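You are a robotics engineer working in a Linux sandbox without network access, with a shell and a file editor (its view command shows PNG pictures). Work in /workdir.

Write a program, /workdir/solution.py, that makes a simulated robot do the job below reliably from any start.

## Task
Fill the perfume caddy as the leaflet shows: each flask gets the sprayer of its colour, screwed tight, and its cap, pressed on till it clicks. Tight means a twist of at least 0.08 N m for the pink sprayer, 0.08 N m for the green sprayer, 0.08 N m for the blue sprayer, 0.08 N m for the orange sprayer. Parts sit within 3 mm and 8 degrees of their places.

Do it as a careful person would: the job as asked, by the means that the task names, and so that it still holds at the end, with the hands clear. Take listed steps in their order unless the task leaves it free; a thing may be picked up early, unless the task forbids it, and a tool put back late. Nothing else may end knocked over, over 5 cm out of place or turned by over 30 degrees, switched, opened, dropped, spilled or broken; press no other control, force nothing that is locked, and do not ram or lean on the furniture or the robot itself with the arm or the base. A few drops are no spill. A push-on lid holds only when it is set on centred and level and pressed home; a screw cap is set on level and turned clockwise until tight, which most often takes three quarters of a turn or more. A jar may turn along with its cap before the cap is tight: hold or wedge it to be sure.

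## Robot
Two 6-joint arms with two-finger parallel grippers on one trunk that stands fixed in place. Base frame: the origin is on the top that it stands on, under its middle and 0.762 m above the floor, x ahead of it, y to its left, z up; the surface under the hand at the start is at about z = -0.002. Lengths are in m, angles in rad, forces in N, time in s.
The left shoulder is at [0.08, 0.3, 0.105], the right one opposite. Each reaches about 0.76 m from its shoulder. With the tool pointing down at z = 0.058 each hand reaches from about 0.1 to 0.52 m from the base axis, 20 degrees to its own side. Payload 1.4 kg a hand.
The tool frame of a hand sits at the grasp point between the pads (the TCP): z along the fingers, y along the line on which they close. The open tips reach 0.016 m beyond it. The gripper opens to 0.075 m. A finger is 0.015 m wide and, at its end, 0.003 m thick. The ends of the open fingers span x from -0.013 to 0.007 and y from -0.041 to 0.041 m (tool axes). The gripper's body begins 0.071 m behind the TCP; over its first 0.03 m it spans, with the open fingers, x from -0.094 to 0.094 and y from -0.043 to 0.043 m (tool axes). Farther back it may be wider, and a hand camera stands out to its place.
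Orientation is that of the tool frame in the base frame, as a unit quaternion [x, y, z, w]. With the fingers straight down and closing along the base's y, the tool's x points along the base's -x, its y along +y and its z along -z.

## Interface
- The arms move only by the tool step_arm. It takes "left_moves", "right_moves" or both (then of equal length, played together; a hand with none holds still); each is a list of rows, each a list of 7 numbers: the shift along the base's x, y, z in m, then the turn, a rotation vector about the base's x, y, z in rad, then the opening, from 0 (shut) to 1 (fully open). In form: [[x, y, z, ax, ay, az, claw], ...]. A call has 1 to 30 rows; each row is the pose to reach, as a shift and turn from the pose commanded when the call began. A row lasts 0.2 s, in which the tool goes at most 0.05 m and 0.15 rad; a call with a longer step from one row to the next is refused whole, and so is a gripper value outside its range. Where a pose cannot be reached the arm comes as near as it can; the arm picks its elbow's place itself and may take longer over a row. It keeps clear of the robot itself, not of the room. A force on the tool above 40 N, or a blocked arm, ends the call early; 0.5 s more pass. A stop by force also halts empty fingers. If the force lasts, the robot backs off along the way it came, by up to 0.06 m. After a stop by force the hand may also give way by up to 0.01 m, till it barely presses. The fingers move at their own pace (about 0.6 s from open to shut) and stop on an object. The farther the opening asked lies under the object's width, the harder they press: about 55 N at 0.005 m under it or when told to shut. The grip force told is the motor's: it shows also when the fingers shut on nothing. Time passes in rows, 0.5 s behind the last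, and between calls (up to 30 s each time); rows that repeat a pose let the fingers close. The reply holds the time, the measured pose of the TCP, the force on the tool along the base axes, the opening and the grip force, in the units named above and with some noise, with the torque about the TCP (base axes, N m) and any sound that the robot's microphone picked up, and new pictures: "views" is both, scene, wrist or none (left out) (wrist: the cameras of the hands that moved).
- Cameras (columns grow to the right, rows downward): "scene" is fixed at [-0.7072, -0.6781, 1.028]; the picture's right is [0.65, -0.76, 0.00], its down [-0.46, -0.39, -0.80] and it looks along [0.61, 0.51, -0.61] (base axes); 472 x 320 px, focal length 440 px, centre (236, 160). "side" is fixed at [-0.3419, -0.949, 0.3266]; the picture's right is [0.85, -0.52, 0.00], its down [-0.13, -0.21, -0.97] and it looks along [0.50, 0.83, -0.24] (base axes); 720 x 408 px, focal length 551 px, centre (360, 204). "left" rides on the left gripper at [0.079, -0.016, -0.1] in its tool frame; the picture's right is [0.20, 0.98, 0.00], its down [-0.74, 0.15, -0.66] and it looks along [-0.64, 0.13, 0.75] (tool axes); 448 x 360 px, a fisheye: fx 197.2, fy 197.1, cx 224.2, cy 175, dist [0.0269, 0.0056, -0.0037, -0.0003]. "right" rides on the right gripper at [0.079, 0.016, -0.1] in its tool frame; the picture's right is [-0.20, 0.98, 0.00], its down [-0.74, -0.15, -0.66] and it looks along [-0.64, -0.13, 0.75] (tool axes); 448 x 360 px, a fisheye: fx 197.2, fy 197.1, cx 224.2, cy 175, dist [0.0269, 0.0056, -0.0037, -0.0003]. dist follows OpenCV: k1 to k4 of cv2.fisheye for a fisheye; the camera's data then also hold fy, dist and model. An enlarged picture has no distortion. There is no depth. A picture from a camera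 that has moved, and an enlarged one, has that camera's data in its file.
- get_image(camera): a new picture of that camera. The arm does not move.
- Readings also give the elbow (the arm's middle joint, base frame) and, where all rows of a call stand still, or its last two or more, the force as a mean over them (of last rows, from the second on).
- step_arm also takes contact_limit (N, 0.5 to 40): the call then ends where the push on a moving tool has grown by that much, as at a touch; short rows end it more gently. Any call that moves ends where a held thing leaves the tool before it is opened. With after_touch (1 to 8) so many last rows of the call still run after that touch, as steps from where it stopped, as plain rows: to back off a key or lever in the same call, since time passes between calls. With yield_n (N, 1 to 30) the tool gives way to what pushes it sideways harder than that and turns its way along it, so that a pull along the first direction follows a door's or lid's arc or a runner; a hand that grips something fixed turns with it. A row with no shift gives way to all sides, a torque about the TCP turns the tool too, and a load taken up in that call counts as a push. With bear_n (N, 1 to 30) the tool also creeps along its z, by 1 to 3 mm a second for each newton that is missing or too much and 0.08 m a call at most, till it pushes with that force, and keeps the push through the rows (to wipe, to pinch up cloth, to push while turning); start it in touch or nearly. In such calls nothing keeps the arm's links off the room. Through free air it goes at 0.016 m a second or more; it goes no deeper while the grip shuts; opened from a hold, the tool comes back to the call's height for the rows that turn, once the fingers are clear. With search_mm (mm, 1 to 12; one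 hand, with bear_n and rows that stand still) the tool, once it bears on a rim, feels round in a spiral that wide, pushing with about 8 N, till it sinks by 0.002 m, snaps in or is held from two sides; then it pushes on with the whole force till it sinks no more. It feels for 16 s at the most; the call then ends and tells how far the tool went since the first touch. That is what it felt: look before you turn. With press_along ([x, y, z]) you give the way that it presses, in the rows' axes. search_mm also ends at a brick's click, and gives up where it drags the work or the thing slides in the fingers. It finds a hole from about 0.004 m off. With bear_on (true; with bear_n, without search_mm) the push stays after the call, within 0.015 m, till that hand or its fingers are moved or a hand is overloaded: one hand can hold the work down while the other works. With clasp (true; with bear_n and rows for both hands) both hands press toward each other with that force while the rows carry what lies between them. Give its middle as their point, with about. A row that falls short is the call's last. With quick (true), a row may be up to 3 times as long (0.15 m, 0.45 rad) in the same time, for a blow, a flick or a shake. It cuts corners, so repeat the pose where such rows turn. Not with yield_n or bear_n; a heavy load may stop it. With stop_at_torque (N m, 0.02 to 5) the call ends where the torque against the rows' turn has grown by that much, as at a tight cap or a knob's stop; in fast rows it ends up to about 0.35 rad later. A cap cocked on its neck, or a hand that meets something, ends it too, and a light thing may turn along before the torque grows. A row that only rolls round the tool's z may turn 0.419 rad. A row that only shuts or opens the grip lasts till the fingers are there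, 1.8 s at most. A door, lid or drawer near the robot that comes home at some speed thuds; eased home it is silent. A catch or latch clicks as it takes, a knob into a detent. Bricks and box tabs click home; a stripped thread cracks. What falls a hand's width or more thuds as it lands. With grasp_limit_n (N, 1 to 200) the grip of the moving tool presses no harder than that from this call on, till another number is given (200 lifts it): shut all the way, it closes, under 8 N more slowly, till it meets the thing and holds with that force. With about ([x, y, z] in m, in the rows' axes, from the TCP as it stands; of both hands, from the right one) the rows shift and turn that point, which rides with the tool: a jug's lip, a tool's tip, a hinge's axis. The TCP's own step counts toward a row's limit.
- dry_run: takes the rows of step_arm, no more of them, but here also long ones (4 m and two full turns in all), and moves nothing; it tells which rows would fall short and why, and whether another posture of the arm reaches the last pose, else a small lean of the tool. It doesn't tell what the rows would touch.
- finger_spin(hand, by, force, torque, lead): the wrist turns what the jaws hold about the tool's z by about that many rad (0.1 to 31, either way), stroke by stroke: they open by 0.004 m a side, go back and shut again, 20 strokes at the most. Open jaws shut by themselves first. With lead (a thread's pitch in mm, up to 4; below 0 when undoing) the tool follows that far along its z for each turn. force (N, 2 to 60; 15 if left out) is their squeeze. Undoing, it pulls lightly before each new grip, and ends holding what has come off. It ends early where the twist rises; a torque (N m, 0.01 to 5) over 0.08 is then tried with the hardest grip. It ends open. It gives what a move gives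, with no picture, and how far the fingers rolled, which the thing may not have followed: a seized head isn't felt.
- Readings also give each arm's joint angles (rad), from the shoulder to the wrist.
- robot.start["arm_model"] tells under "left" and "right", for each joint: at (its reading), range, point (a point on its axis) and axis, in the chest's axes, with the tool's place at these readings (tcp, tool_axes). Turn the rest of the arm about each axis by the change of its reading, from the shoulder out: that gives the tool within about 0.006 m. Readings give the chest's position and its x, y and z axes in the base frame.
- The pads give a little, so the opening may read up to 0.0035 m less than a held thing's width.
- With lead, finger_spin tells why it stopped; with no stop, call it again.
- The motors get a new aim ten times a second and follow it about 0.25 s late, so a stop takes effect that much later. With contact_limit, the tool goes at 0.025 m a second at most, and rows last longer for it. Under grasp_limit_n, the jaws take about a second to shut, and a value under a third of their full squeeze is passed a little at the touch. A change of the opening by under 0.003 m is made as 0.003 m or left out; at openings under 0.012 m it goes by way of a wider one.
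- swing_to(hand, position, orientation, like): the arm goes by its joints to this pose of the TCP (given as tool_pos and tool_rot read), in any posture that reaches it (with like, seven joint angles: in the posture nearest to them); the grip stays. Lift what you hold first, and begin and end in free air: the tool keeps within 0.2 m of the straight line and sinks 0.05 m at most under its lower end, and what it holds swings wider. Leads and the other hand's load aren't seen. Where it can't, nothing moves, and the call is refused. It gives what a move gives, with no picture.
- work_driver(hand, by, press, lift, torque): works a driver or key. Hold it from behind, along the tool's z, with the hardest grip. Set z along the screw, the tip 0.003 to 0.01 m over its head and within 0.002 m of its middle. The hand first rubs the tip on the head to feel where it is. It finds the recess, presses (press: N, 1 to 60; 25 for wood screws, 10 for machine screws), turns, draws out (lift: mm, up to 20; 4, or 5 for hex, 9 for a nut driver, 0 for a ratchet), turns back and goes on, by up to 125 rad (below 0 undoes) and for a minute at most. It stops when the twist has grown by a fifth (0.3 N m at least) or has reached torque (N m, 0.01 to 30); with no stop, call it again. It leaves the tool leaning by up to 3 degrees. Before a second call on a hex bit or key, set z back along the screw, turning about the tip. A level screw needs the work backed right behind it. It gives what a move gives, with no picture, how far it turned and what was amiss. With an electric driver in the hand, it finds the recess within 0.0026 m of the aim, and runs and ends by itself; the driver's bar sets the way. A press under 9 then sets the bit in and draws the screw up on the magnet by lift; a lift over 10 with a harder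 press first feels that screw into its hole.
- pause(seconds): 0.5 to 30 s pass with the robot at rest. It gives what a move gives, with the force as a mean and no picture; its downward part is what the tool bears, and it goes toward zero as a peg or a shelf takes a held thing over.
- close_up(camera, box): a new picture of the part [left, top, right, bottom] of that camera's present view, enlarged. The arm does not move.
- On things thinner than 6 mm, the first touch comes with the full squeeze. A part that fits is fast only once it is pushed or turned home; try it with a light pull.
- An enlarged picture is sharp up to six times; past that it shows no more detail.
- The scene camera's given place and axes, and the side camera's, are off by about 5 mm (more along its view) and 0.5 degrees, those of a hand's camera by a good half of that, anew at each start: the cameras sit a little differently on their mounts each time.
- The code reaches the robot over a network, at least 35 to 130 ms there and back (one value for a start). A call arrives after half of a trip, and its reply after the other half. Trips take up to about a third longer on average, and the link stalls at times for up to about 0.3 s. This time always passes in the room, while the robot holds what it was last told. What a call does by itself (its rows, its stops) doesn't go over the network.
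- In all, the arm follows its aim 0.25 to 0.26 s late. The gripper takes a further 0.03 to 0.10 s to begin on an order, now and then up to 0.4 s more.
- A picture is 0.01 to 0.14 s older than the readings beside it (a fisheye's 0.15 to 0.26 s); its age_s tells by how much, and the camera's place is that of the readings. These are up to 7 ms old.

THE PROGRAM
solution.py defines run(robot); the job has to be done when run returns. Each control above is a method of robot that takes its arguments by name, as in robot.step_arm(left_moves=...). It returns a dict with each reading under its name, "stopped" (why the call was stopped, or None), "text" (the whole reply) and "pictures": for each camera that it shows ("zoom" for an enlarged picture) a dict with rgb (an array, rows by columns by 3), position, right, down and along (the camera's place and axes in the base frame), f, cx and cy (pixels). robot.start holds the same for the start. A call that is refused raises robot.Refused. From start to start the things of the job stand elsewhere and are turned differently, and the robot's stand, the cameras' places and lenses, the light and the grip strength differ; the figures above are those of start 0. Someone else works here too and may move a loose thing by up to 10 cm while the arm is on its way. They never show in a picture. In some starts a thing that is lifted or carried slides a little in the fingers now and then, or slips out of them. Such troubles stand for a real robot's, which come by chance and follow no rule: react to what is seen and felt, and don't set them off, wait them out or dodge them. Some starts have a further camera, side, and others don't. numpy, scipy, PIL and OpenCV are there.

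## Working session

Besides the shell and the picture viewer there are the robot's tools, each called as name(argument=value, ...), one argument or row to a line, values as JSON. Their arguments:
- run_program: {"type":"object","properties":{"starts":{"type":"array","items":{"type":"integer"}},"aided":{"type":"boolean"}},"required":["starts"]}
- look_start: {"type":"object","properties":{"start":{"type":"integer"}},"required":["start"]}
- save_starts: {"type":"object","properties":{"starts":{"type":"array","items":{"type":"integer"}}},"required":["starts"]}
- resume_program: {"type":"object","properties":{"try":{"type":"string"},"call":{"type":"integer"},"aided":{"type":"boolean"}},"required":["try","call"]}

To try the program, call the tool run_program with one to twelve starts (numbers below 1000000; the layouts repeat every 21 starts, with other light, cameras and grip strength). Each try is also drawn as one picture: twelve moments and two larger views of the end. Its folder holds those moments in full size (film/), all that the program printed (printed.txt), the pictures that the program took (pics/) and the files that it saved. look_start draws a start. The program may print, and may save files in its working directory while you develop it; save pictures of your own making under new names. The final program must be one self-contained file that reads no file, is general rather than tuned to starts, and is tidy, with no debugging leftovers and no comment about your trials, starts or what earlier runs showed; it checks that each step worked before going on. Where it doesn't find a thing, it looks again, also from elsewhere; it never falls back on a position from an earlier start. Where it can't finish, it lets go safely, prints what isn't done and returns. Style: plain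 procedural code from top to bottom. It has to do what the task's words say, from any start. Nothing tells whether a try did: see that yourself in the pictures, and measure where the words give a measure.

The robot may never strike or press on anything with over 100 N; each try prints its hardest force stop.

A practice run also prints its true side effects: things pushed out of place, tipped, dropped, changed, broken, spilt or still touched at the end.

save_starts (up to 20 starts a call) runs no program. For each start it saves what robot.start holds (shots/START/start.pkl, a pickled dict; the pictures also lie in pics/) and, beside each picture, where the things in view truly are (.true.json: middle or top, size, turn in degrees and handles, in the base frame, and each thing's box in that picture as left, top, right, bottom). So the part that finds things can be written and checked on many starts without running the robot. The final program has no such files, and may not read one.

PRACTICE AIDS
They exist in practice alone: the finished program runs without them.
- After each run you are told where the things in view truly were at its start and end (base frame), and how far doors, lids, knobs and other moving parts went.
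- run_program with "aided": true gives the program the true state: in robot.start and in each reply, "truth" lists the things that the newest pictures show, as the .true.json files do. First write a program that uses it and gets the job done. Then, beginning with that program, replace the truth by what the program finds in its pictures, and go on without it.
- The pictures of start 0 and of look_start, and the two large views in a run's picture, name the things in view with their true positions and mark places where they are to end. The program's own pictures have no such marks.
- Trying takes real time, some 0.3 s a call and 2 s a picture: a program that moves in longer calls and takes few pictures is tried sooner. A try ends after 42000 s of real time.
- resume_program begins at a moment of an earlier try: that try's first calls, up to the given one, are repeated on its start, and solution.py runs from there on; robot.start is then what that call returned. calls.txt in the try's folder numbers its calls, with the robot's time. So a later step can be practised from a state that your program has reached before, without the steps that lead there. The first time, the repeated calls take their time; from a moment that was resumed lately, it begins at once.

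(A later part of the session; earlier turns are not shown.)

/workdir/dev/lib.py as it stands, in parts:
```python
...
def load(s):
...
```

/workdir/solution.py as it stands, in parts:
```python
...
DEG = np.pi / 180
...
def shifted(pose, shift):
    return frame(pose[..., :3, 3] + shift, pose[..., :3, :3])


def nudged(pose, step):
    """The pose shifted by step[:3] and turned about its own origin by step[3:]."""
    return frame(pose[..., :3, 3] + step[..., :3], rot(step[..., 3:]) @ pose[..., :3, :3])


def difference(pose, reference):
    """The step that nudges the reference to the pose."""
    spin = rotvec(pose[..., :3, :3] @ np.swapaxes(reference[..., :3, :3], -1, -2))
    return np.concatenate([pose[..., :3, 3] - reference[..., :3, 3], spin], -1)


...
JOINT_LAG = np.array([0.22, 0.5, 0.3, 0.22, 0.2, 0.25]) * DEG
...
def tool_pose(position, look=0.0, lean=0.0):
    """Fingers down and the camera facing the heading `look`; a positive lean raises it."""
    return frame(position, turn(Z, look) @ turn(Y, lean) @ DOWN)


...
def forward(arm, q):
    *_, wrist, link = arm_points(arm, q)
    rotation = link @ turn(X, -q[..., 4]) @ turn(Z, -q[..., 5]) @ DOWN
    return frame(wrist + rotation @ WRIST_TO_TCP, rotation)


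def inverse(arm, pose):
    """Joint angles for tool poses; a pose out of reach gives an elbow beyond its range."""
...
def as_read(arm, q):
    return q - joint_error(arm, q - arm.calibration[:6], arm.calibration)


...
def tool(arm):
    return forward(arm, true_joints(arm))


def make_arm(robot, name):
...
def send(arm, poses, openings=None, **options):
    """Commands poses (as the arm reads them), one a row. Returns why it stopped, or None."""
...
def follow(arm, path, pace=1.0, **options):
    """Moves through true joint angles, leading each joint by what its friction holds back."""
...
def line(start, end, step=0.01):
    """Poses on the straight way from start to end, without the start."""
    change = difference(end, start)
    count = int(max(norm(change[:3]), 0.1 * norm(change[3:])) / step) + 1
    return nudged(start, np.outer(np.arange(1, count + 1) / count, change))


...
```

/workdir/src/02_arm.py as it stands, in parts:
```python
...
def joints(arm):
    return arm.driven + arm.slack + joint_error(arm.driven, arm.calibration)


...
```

View /tmp/m.png

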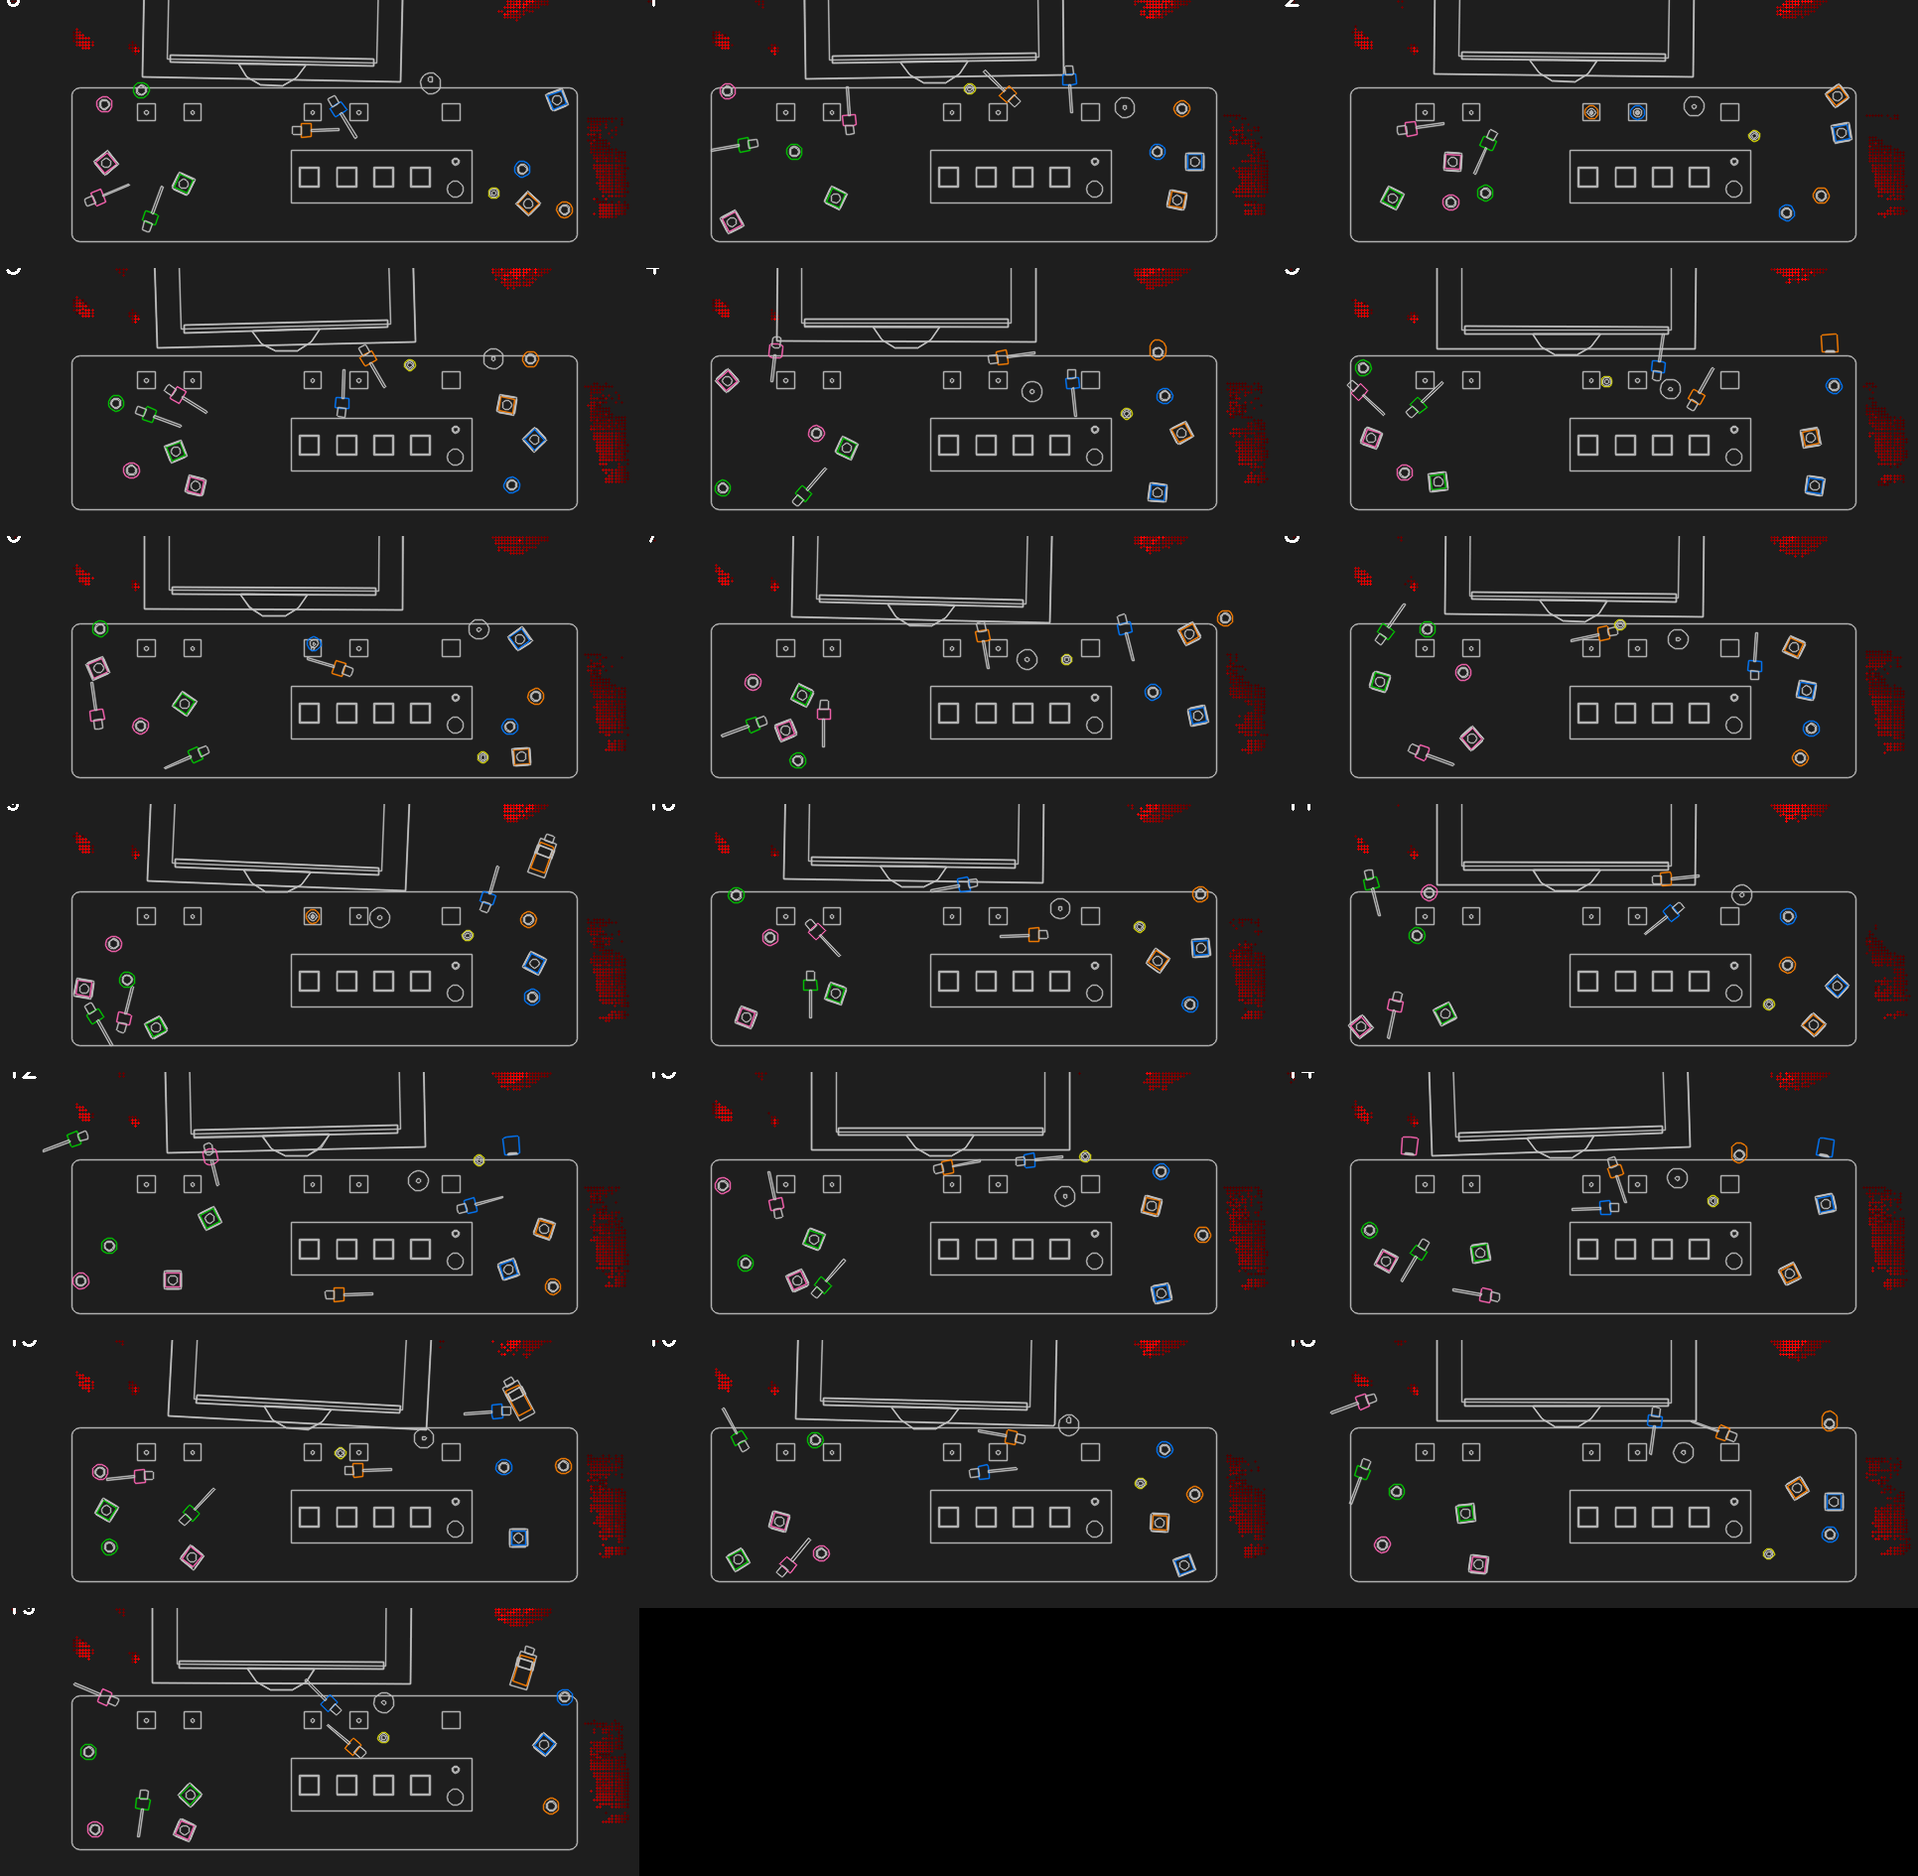

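```bash
cd /workdir && python3 - <<'E'
import pickle,json
D=pickle.load(open('data/s2.pkl','rb'))
for n in ['blue sprayer','pink sprayer','perfume caddy','pink flask cap']: print(D['truth'][n])
print(list(D['truth']))
print([k for k in D['start']])
E
ls runs | tail -5; ls runs/$(ls runs | tail -1); head -c 600 runs/$(ls runs | tail -1)/calls.txt; df -h /workdir | tail -1; du -sh runs data
```

```text
{'name': 'blue sprayer', 'centre': [0.397, -0.12, 0.045], 'size': [0.022, 0.021, 0.076], 'yaw': -91.0, 'tilt': 0, 'foot_top_z': [0.007, 0.083]}
{'name': 'pink sprayer', 'centre': [0.379, 0.233, 0.014], 'size': [0.022, 0.021, 0.076], 'yaw': -171.0, 'tilt': 90, 'foot_top_z': [0.003, 0.024]}
{'name': 'perfume caddy', 'centre': [0.292, -0.157, 0.021], 'size': [0.295, 0.086, 0.035], 'yaw': -91.0, 'tilt': 0, 'foot_top_z': [0.003, 0.038]}
{'name': 'pink flask cap', 'centre': [0.254, 0.184, 0.017], 'size': [0.025, 0.024, 0.028], 'yaw': -107.0, 'tilt': 0, 'foot_top_z': [0.003, 0.031]}
['pink scent flask', 'green scent flask', 'blue scent flask', 'orange scent flask', 'little funnel', 'dropper', 'pink sprayer', 'pink flask cap', 'green sprayer', 'green flask cap', 'blue sprayer', 'blue flask cap', 'orange sprayer', 'orange flask cap', 'nail polish cap0.24', 'nail polish cap0.32', 'perfume caddy', 'checked cloth', 'face wash tube cap', 'face wash tube', 'purple work board']
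['stopped', 'text', 'time', 'left_tool_pos', 'left_tool_rot', 'left_force', 'left_wrist_torque', 'left_width', 'left_finger_force', 'left_joint angles', 'left_elbow', 'right_tool_pos', 'right_tool_rot', 'right_force', 'right_wrist_torque', 'right_width', 'right_finger_force', 'right_joint angles', 'right_elbow', 'chest position', 'chest axes', 'truth', 'pictures', 'arm_model']
008_start19
009_start21
009_start22
009_start24
009_start26
calls.txt
film
film.png
pics
printed.txt
solution.py
survey.pkl
1 1.8 s step_arm
2 2.9 s step_arm
3 3.9 s step_arm
4 4.6 s step_arm
5 4.7 s get_image
6 4.7 s close_up
7 4.8 s close_up
8 4.8 s close_up
9 4.8 s close_up
10 4.9 s close_up
11 5.0 s close_up
12 6.3 s step_arm
13 6.4 s close_up
14 6.4 s get_image
15 8.0 s step_arm
16 8.0 s close_up
17 8.1 s get_image
18 9.6 s step_arm
19 9.6 s close_up
20 9.7 s get_image
21 9.7 s close_up
22 11.3 s step_arm
23 11.3 s close_up
24 11.4 s get_image
25 11.4 s close_up
26 12.8 s step_arm
27 12.8 s close_up
28 12.9 s get_image
29 12.9 s close_up
30 14.9 s step_arm
31 16.5 s step_arm
32 17.2 s step_arm
33 17.3 s get_im/dev/vda        252G  4.9G   77G   7% /
3.4G	runs
70M	data
```

```bash
cd /workdir && cat > dev/exp4.py <<'E'
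import pickle,os
def run(robot):
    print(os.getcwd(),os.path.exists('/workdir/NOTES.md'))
    a=make_arm(robot,'right'); rng=np.random.default_rng(int(a.reading[0,3]*1e4)); L=[]
    def rec(tag,T): L.append(dict(tag=tag,e=difference(tool(a),T),q=a.q,dq=joints(a)-inverse(a.base,T),cmd=inverse(a.given_base,a.command),f=a.force))
    def to(T,pace=1.): return follow(a,inverse(a.base,line(tool(a),T)),pace)
    to(tool_pose([.25,-.3,.15]))
    for k in range(10):
        T=tool_pose(rng.uniform([.22,-.27,.11],[.29,-.08,.12]),rng.uniform(-.6,.8),rng.uniform(-.3,.1))
        U=shifted(T,.025*Z); to(U); rec('far',U)
        for pace in (1,.25):
            off=np.zeros(6)
            for i in range(3):
                to(nudged(T,off),pace); rec('re%s_%d'%(pace,i),T); off-=.8*difference(tool(a),T); to(U)
        to(T); q=as_read(a,inverse(a.base,T)); off=np.zeros(6)
        for i in range(3):
            amp=np.array([3,-2.5,2,-1.6,1.3,-1,.8,-.5,0])[:,None]*JOINT_LAG*[1,1,-1,1,1,1]
            send(a,forward(a.given_base,q+off+amp)); a.lag*=0; rec('dith%d'%i,T); off-=.7*(joints(a)-inverse(a.base,T))
        to(U); to(T)
        for i in range(4):
            send(a,[nudged(a.command,-.7*difference(tool(a),T))]); rec('int%d'%i,T)
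        to(U); to(T)
        for i in range(3):
            e=inverse(a.base,T)-joints(a); big=np.abs(e)>.05*DEG
            send(a,forward(a.given_base,np.array([a.q+e+big*np.sign(e)*JOINT_LAG*1.1]))); rec('sgn%d'%i,T)
        to(U)
    pickle.dump(L,open('log.pkl','wb'))
E
cat src/0[1-3]*.py dev/exp4.py > solution.py
```

```text
(no output)
```

run_program(
  starts=[0,1],
  aided=true,
)

```text
start 0: the program ran to its end; ended at 342 s after 291 calls; force stops 0; side effects: none; picture: runs/010_start0/film.png
truly, at the start (base frame, m): pink scent flask middle [0.311, 0.293, 0.038], turned 40.0 degrees; green scent flask middle [0.28, 0.167, 0.038], turned -23.0 degrees; blue scent flask middle [0.432, -0.437, 0.038], turned -158.0 degrees; orange scent flask middle [0.262, -0.395, 0.038], turned -132.0 degrees; little funnel middle [0.457, -0.231, 0.019], turned 124.0 degrees; dropper middle [0.278, -0.338, 0.03], turned -47.0 degrees; pink sprayer middle [0.262, 0.29, 0.014], turned -156.0 degrees; pink flask cap middle [0.406, 0.298, 0.017], turned 74.0 degrees; green sprayer middle [0.239, 0.214, 0.014], turned -109.0 degrees; green flask cap middle [0.431, 0.239, 0.017], turned -92.0 degrees; blue sprayer middle [0.395, -0.09, 0.014], turned 123.0 degrees; blue flask cap middle [0.318, -0.383, 0.017], turned -69.0 degrees; orange sprayer middle [0.373, -0.046, 0.014], turned -178.0 degrees; orange flask cap middle [0.254, -0.454, 0.017], turned -147.0 degrees; lipstick stand middle [0.55, -0.256, 0.013], turned 91.0 degrees; perfume caddy middle [0.299, -0.155, 0.021], turned -89.0 degrees
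truly, at the end (base frame, m): pink scent flask middle [0.311, 0.293, 0.038], turned 40.0 degrees; green scent flask middle [0.28, 0.167, 0.038], turned -23.0 degrees; blue scent flask middle [0.432, -0.437, 0.038], turned -158.0 degrees; orange scent flask middle [0.262, -0.395, 0.038], turned -132.0 degrees; little funnel middle [0.457, -0.231, 0.019], turned 124.0 degrees; dropper middle [0.278, -0.338, 0.03], turned -47.0 degrees; pink sprayer middle [0.262, 0.29, 0.014], turned -156.0 degrees; pink flask cap middle [0.406, 0.298, 0.017], turned 74.0 degrees; green sprayer middle [0.239, 0.214, 0.014], turned -109.0 degrees; green flask cap middle [0.431, 0.239, 0.017], turned -92.0 degrees; blue sprayer middle [0.395, -0.09, 0.014], turned 123.0 degrees; blue flask cap middle [0.318, -0.383, 0.017], turned -69.0 degrees; orange sprayer middle [0.373, -0.046, 0.014], turned -178.0 degrees; orange flask cap middle [0.254, -0.454, 0.017], turned -147.0 degrees; perfume caddy middle [0.299, -0.155, 0.021], turned -89.0 degrees; purple work board middle [0.317, -0.062, 0.026], turned -89.0 degrees
/workdir/runs/010_start0 True

start 1: the program ran to its end; ended at 331 s after 291 calls; force stops 0; side effects: none; picture: runs/010_start1/film.png
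truly, at the start (base frame, m): pink scent flask middle [0.249, 0.294, 0.039], turned 22.0 degrees; green scent flask middle [0.269, 0.123, 0.039], turned 149.0 degrees; blue scent flask middle [0.264, -0.464, 0.039], turned -96.0 degrees; orange scent flask middle [0.206, -0.429, 0.039], turned 162.0 degrees; little funnel middle [0.364, -0.361, 0.023], turned -98.0 degrees; dropper middle [0.422, -0.113, 0.032], turned 75.0 degrees; pink sprayer middle [0.408, 0.086, 0.016], turned -92.0 degrees; pink flask cap middle [0.461, 0.278, 0.019], turned 174.0 degrees; green sprayer middle [0.37, 0.277, 0.016], turned 3.0 degrees; green flask cap middle [0.351, 0.181, 0.019], turned 167.0 degrees; blue sprayer middle [0.404, -0.275, 0.01], turned 87.0 degrees; blue flask cap middle [0.287, -0.405, 0.019], turned -110.0 degrees; orange sprayer middle [0.419, -0.164, 0.016], turned -51.0 degrees; orange flask cap middle [0.352, -0.453, 0.019], turned 29.0 degrees; nail polish cap middle [0.54, 0.275, 0.044], turned -90.0 degrees; perfume caddy middle [0.27, -0.181, 0.023], turned -96.0 degrees
truly, at the end (base frame, m): pink scent flask middle [0.249, 0.294, 0.039], turned 22.0 degrees; green scent flask middle [0.269, 0.123, 0.039], turned 149.0 degrees; blue scent flask middle [0.264, -0.464, 0.039], turned -96.0 degrees; orange scent flask middle [0.206, -0.429, 0.039], turned 162.0 degrees; little funnel middle [0.364, -0.361, 0.023], turned -98.0 degrees; dropper middle [0.422, -0.113, 0.032], turned 75.0 degrees; pink sprayer middle [0.408, 0.086, 0.016], turned -92.0 degrees; pink flask cap middle [0.461, 0.278, 0.019], turned 174.0 degrees; green sprayer middle [0.37, 0.277, 0.016], turned 3.0 degrees; green flask cap middle [0.351, 0.181, 0.019], turned 167.0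 degrees; blue sprayer middle [0.404, -0.275, 0.01], turned 87.0 degrees; blue flask cap middle [0.287, -0.405, 0.019], turned -110.0 degrees; orange sprayer middle [0.419, -0.164, 0.016], turned -51.0 degrees; orange flask cap middle [0.352, -0.453, 0.019], turned 29.0 degrees; perfume caddy middle [0.27, -0.181, 0.023], turned -96.0 degrees; nail polish cap middle [0.54, 0.275, 0.044], turned -90.0 degrees
/workdir/runs/010_start1 True
```

```bash
cd /workdir && cat > /tmp/a.py <<'E'
import pickle,numpy as np,glob,sys
np.set_printoptions(suppress=True,precision=2,linewidth=200)
L=sum([pickle.load(open(f,'rb')) for f in glob.glob('runs/%s*/log.pkl'%sys.argv[1])],[])
for t in dict.fromkeys(l['tag'] for l in L):
    e=np.array([l['e'] for l in L if l['tag']==t])*[1e3,1e3,1e3,57,57,57]; dq=np.array([l['dq'] for l in L if l['tag']==t])*57.3
    print('%9s'%t,'mean',e.mean(0)[:3],'rms',np.sqrt((e**2).mean(0)),'max',abs(e).max(0)[:3],'dq',np.sqrt((dq**2).mean(0)))
E
python3 /tmp/a.py 010
```

```text
      far mean [ 0.28 -0.01 -0.16] rms [0.62 0.76 1.36 0.2  0.23 0.15] max [1.27 1.72 2.87] dq [0.14 0.22 0.26 0.2  0.17 0.21]
    re1_0 mean [0.34 0.11 0.43] rms [0.81 0.94 1.09 0.18 0.27 0.18] max [1.57 2.15 2.26] dq [0.21 0.33 0.31 0.24 0.12 0.21]
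    re1_1 mean [ 0.06  0.23 -0.11] rms [0.89 0.78 1.03 0.17 0.25 0.21] max [2.75 1.54 1.79] dq [0.2  0.27 0.2  0.22 0.14 0.26]
    re1_2 mean [-0.05  0.11  0.11] rms [0.72 0.69 0.93 0.17 0.17 0.19] max [1.46 1.64 2.34] dq [0.15 0.22 0.21 0.15 0.1  0.2 ]
 re0.25_0 mean [0.1  0.01 0.43] rms [0.8  0.62 0.96 0.15 0.19 0.18] max [1.87 1.17 1.76] dq [0.15 0.31 0.31 0.24 0.11 0.18]
 re0.25_1 mean [ 0.41  0.42 -0.24] rms [0.68 0.69 1.27 0.12 0.2  0.19] max [1.39 1.49 2.87] dq [0.15 0.26 0.26 0.19 0.09 0.22]
 re0.25_2 mean [-0.13 -0.06  0.25] rms [0.62 0.6  1.28 0.18 0.2  0.25] max [1.29 1.52 2.13] dq [0.15 0.24 0.26 0.25 0.12 0.24]
    dith0 mean [ 0.14  0.01 -0.48] rms [0.47 0.27 0.77 0.12 0.11 0.13] max [0.84 0.53 1.66] dq [0.05 0.16 0.14 0.1  0.08 0.11]
    dith1 mean [-0.1  -0.02 -0.05] rms [0.71 0.42 0.37 0.1  0.13 0.1 ] max [2.23 0.83 1.03] dq [0.06 0.14 0.13 0.14 0.07 0.12]
    dith2 mean [-0.09  0.05 -0.13] rms [0.58 0.39 0.63 0.1  0.18 0.12] max [1.6  0.9  1.91] dq [0.04 0.16 0.18 0.13 0.09 0.13]
     int0 mean [ 0.23 -0.04 -0.66] rms [0.54 0.51 0.87 0.14 0.17 0.13] max [1.15 1.09 1.87] dq [0.11 0.24 0.14 0.11 0.06 0.19]
     int1 mean [ 0.18  0.01 -0.64] rms [0.49 0.41 0.82 0.14 0.15 0.1 ] max [0.81 0.9  1.54] dq [0.09 0.22 0.14 0.12 0.07 0.12]
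     int2 mean [-0.03 -0.13 -0.92] rms [0.43 0.32 1.16 0.13 0.15 0.1 ] max [0.86 0.52 2.65] dq [0.05 0.17 0.19 0.14 0.07 0.11]
     int3 mean [-0.12 -0.2  -0.92] rms [0.45 0.37 1.21 0.12 0.18 0.1 ] max [0.86 0.85 2.62] dq [0.06 0.18 0.22 0.16 0.06 0.12]
     sgn0 mean [ 0.49  0.03 -0.02] rms [0.94 0.65 0.7  0.12 0.15 0.12] max [2.01 1.2  1.54] dq [0.15 0.27 0.25 0.1  0.06 0.15]
     sgn1 mean [ 0.34  0.14 -0.  ] rms [0.66 0.53 0.57 0.1  0.13 0.16] max [1.38 0.91 1.36] dq [0.12 0.16 0.18 0.12 0.05 0.2 ]
     sgn2 mean [ 0.32  0.2  -0.05] rms [0.57 0.46 0.58 0.11 0.15 0.1 ] max [1.36 0.92 1.19] dq [0.1  0.17 0.16 0.13 0.06 0.16]
```

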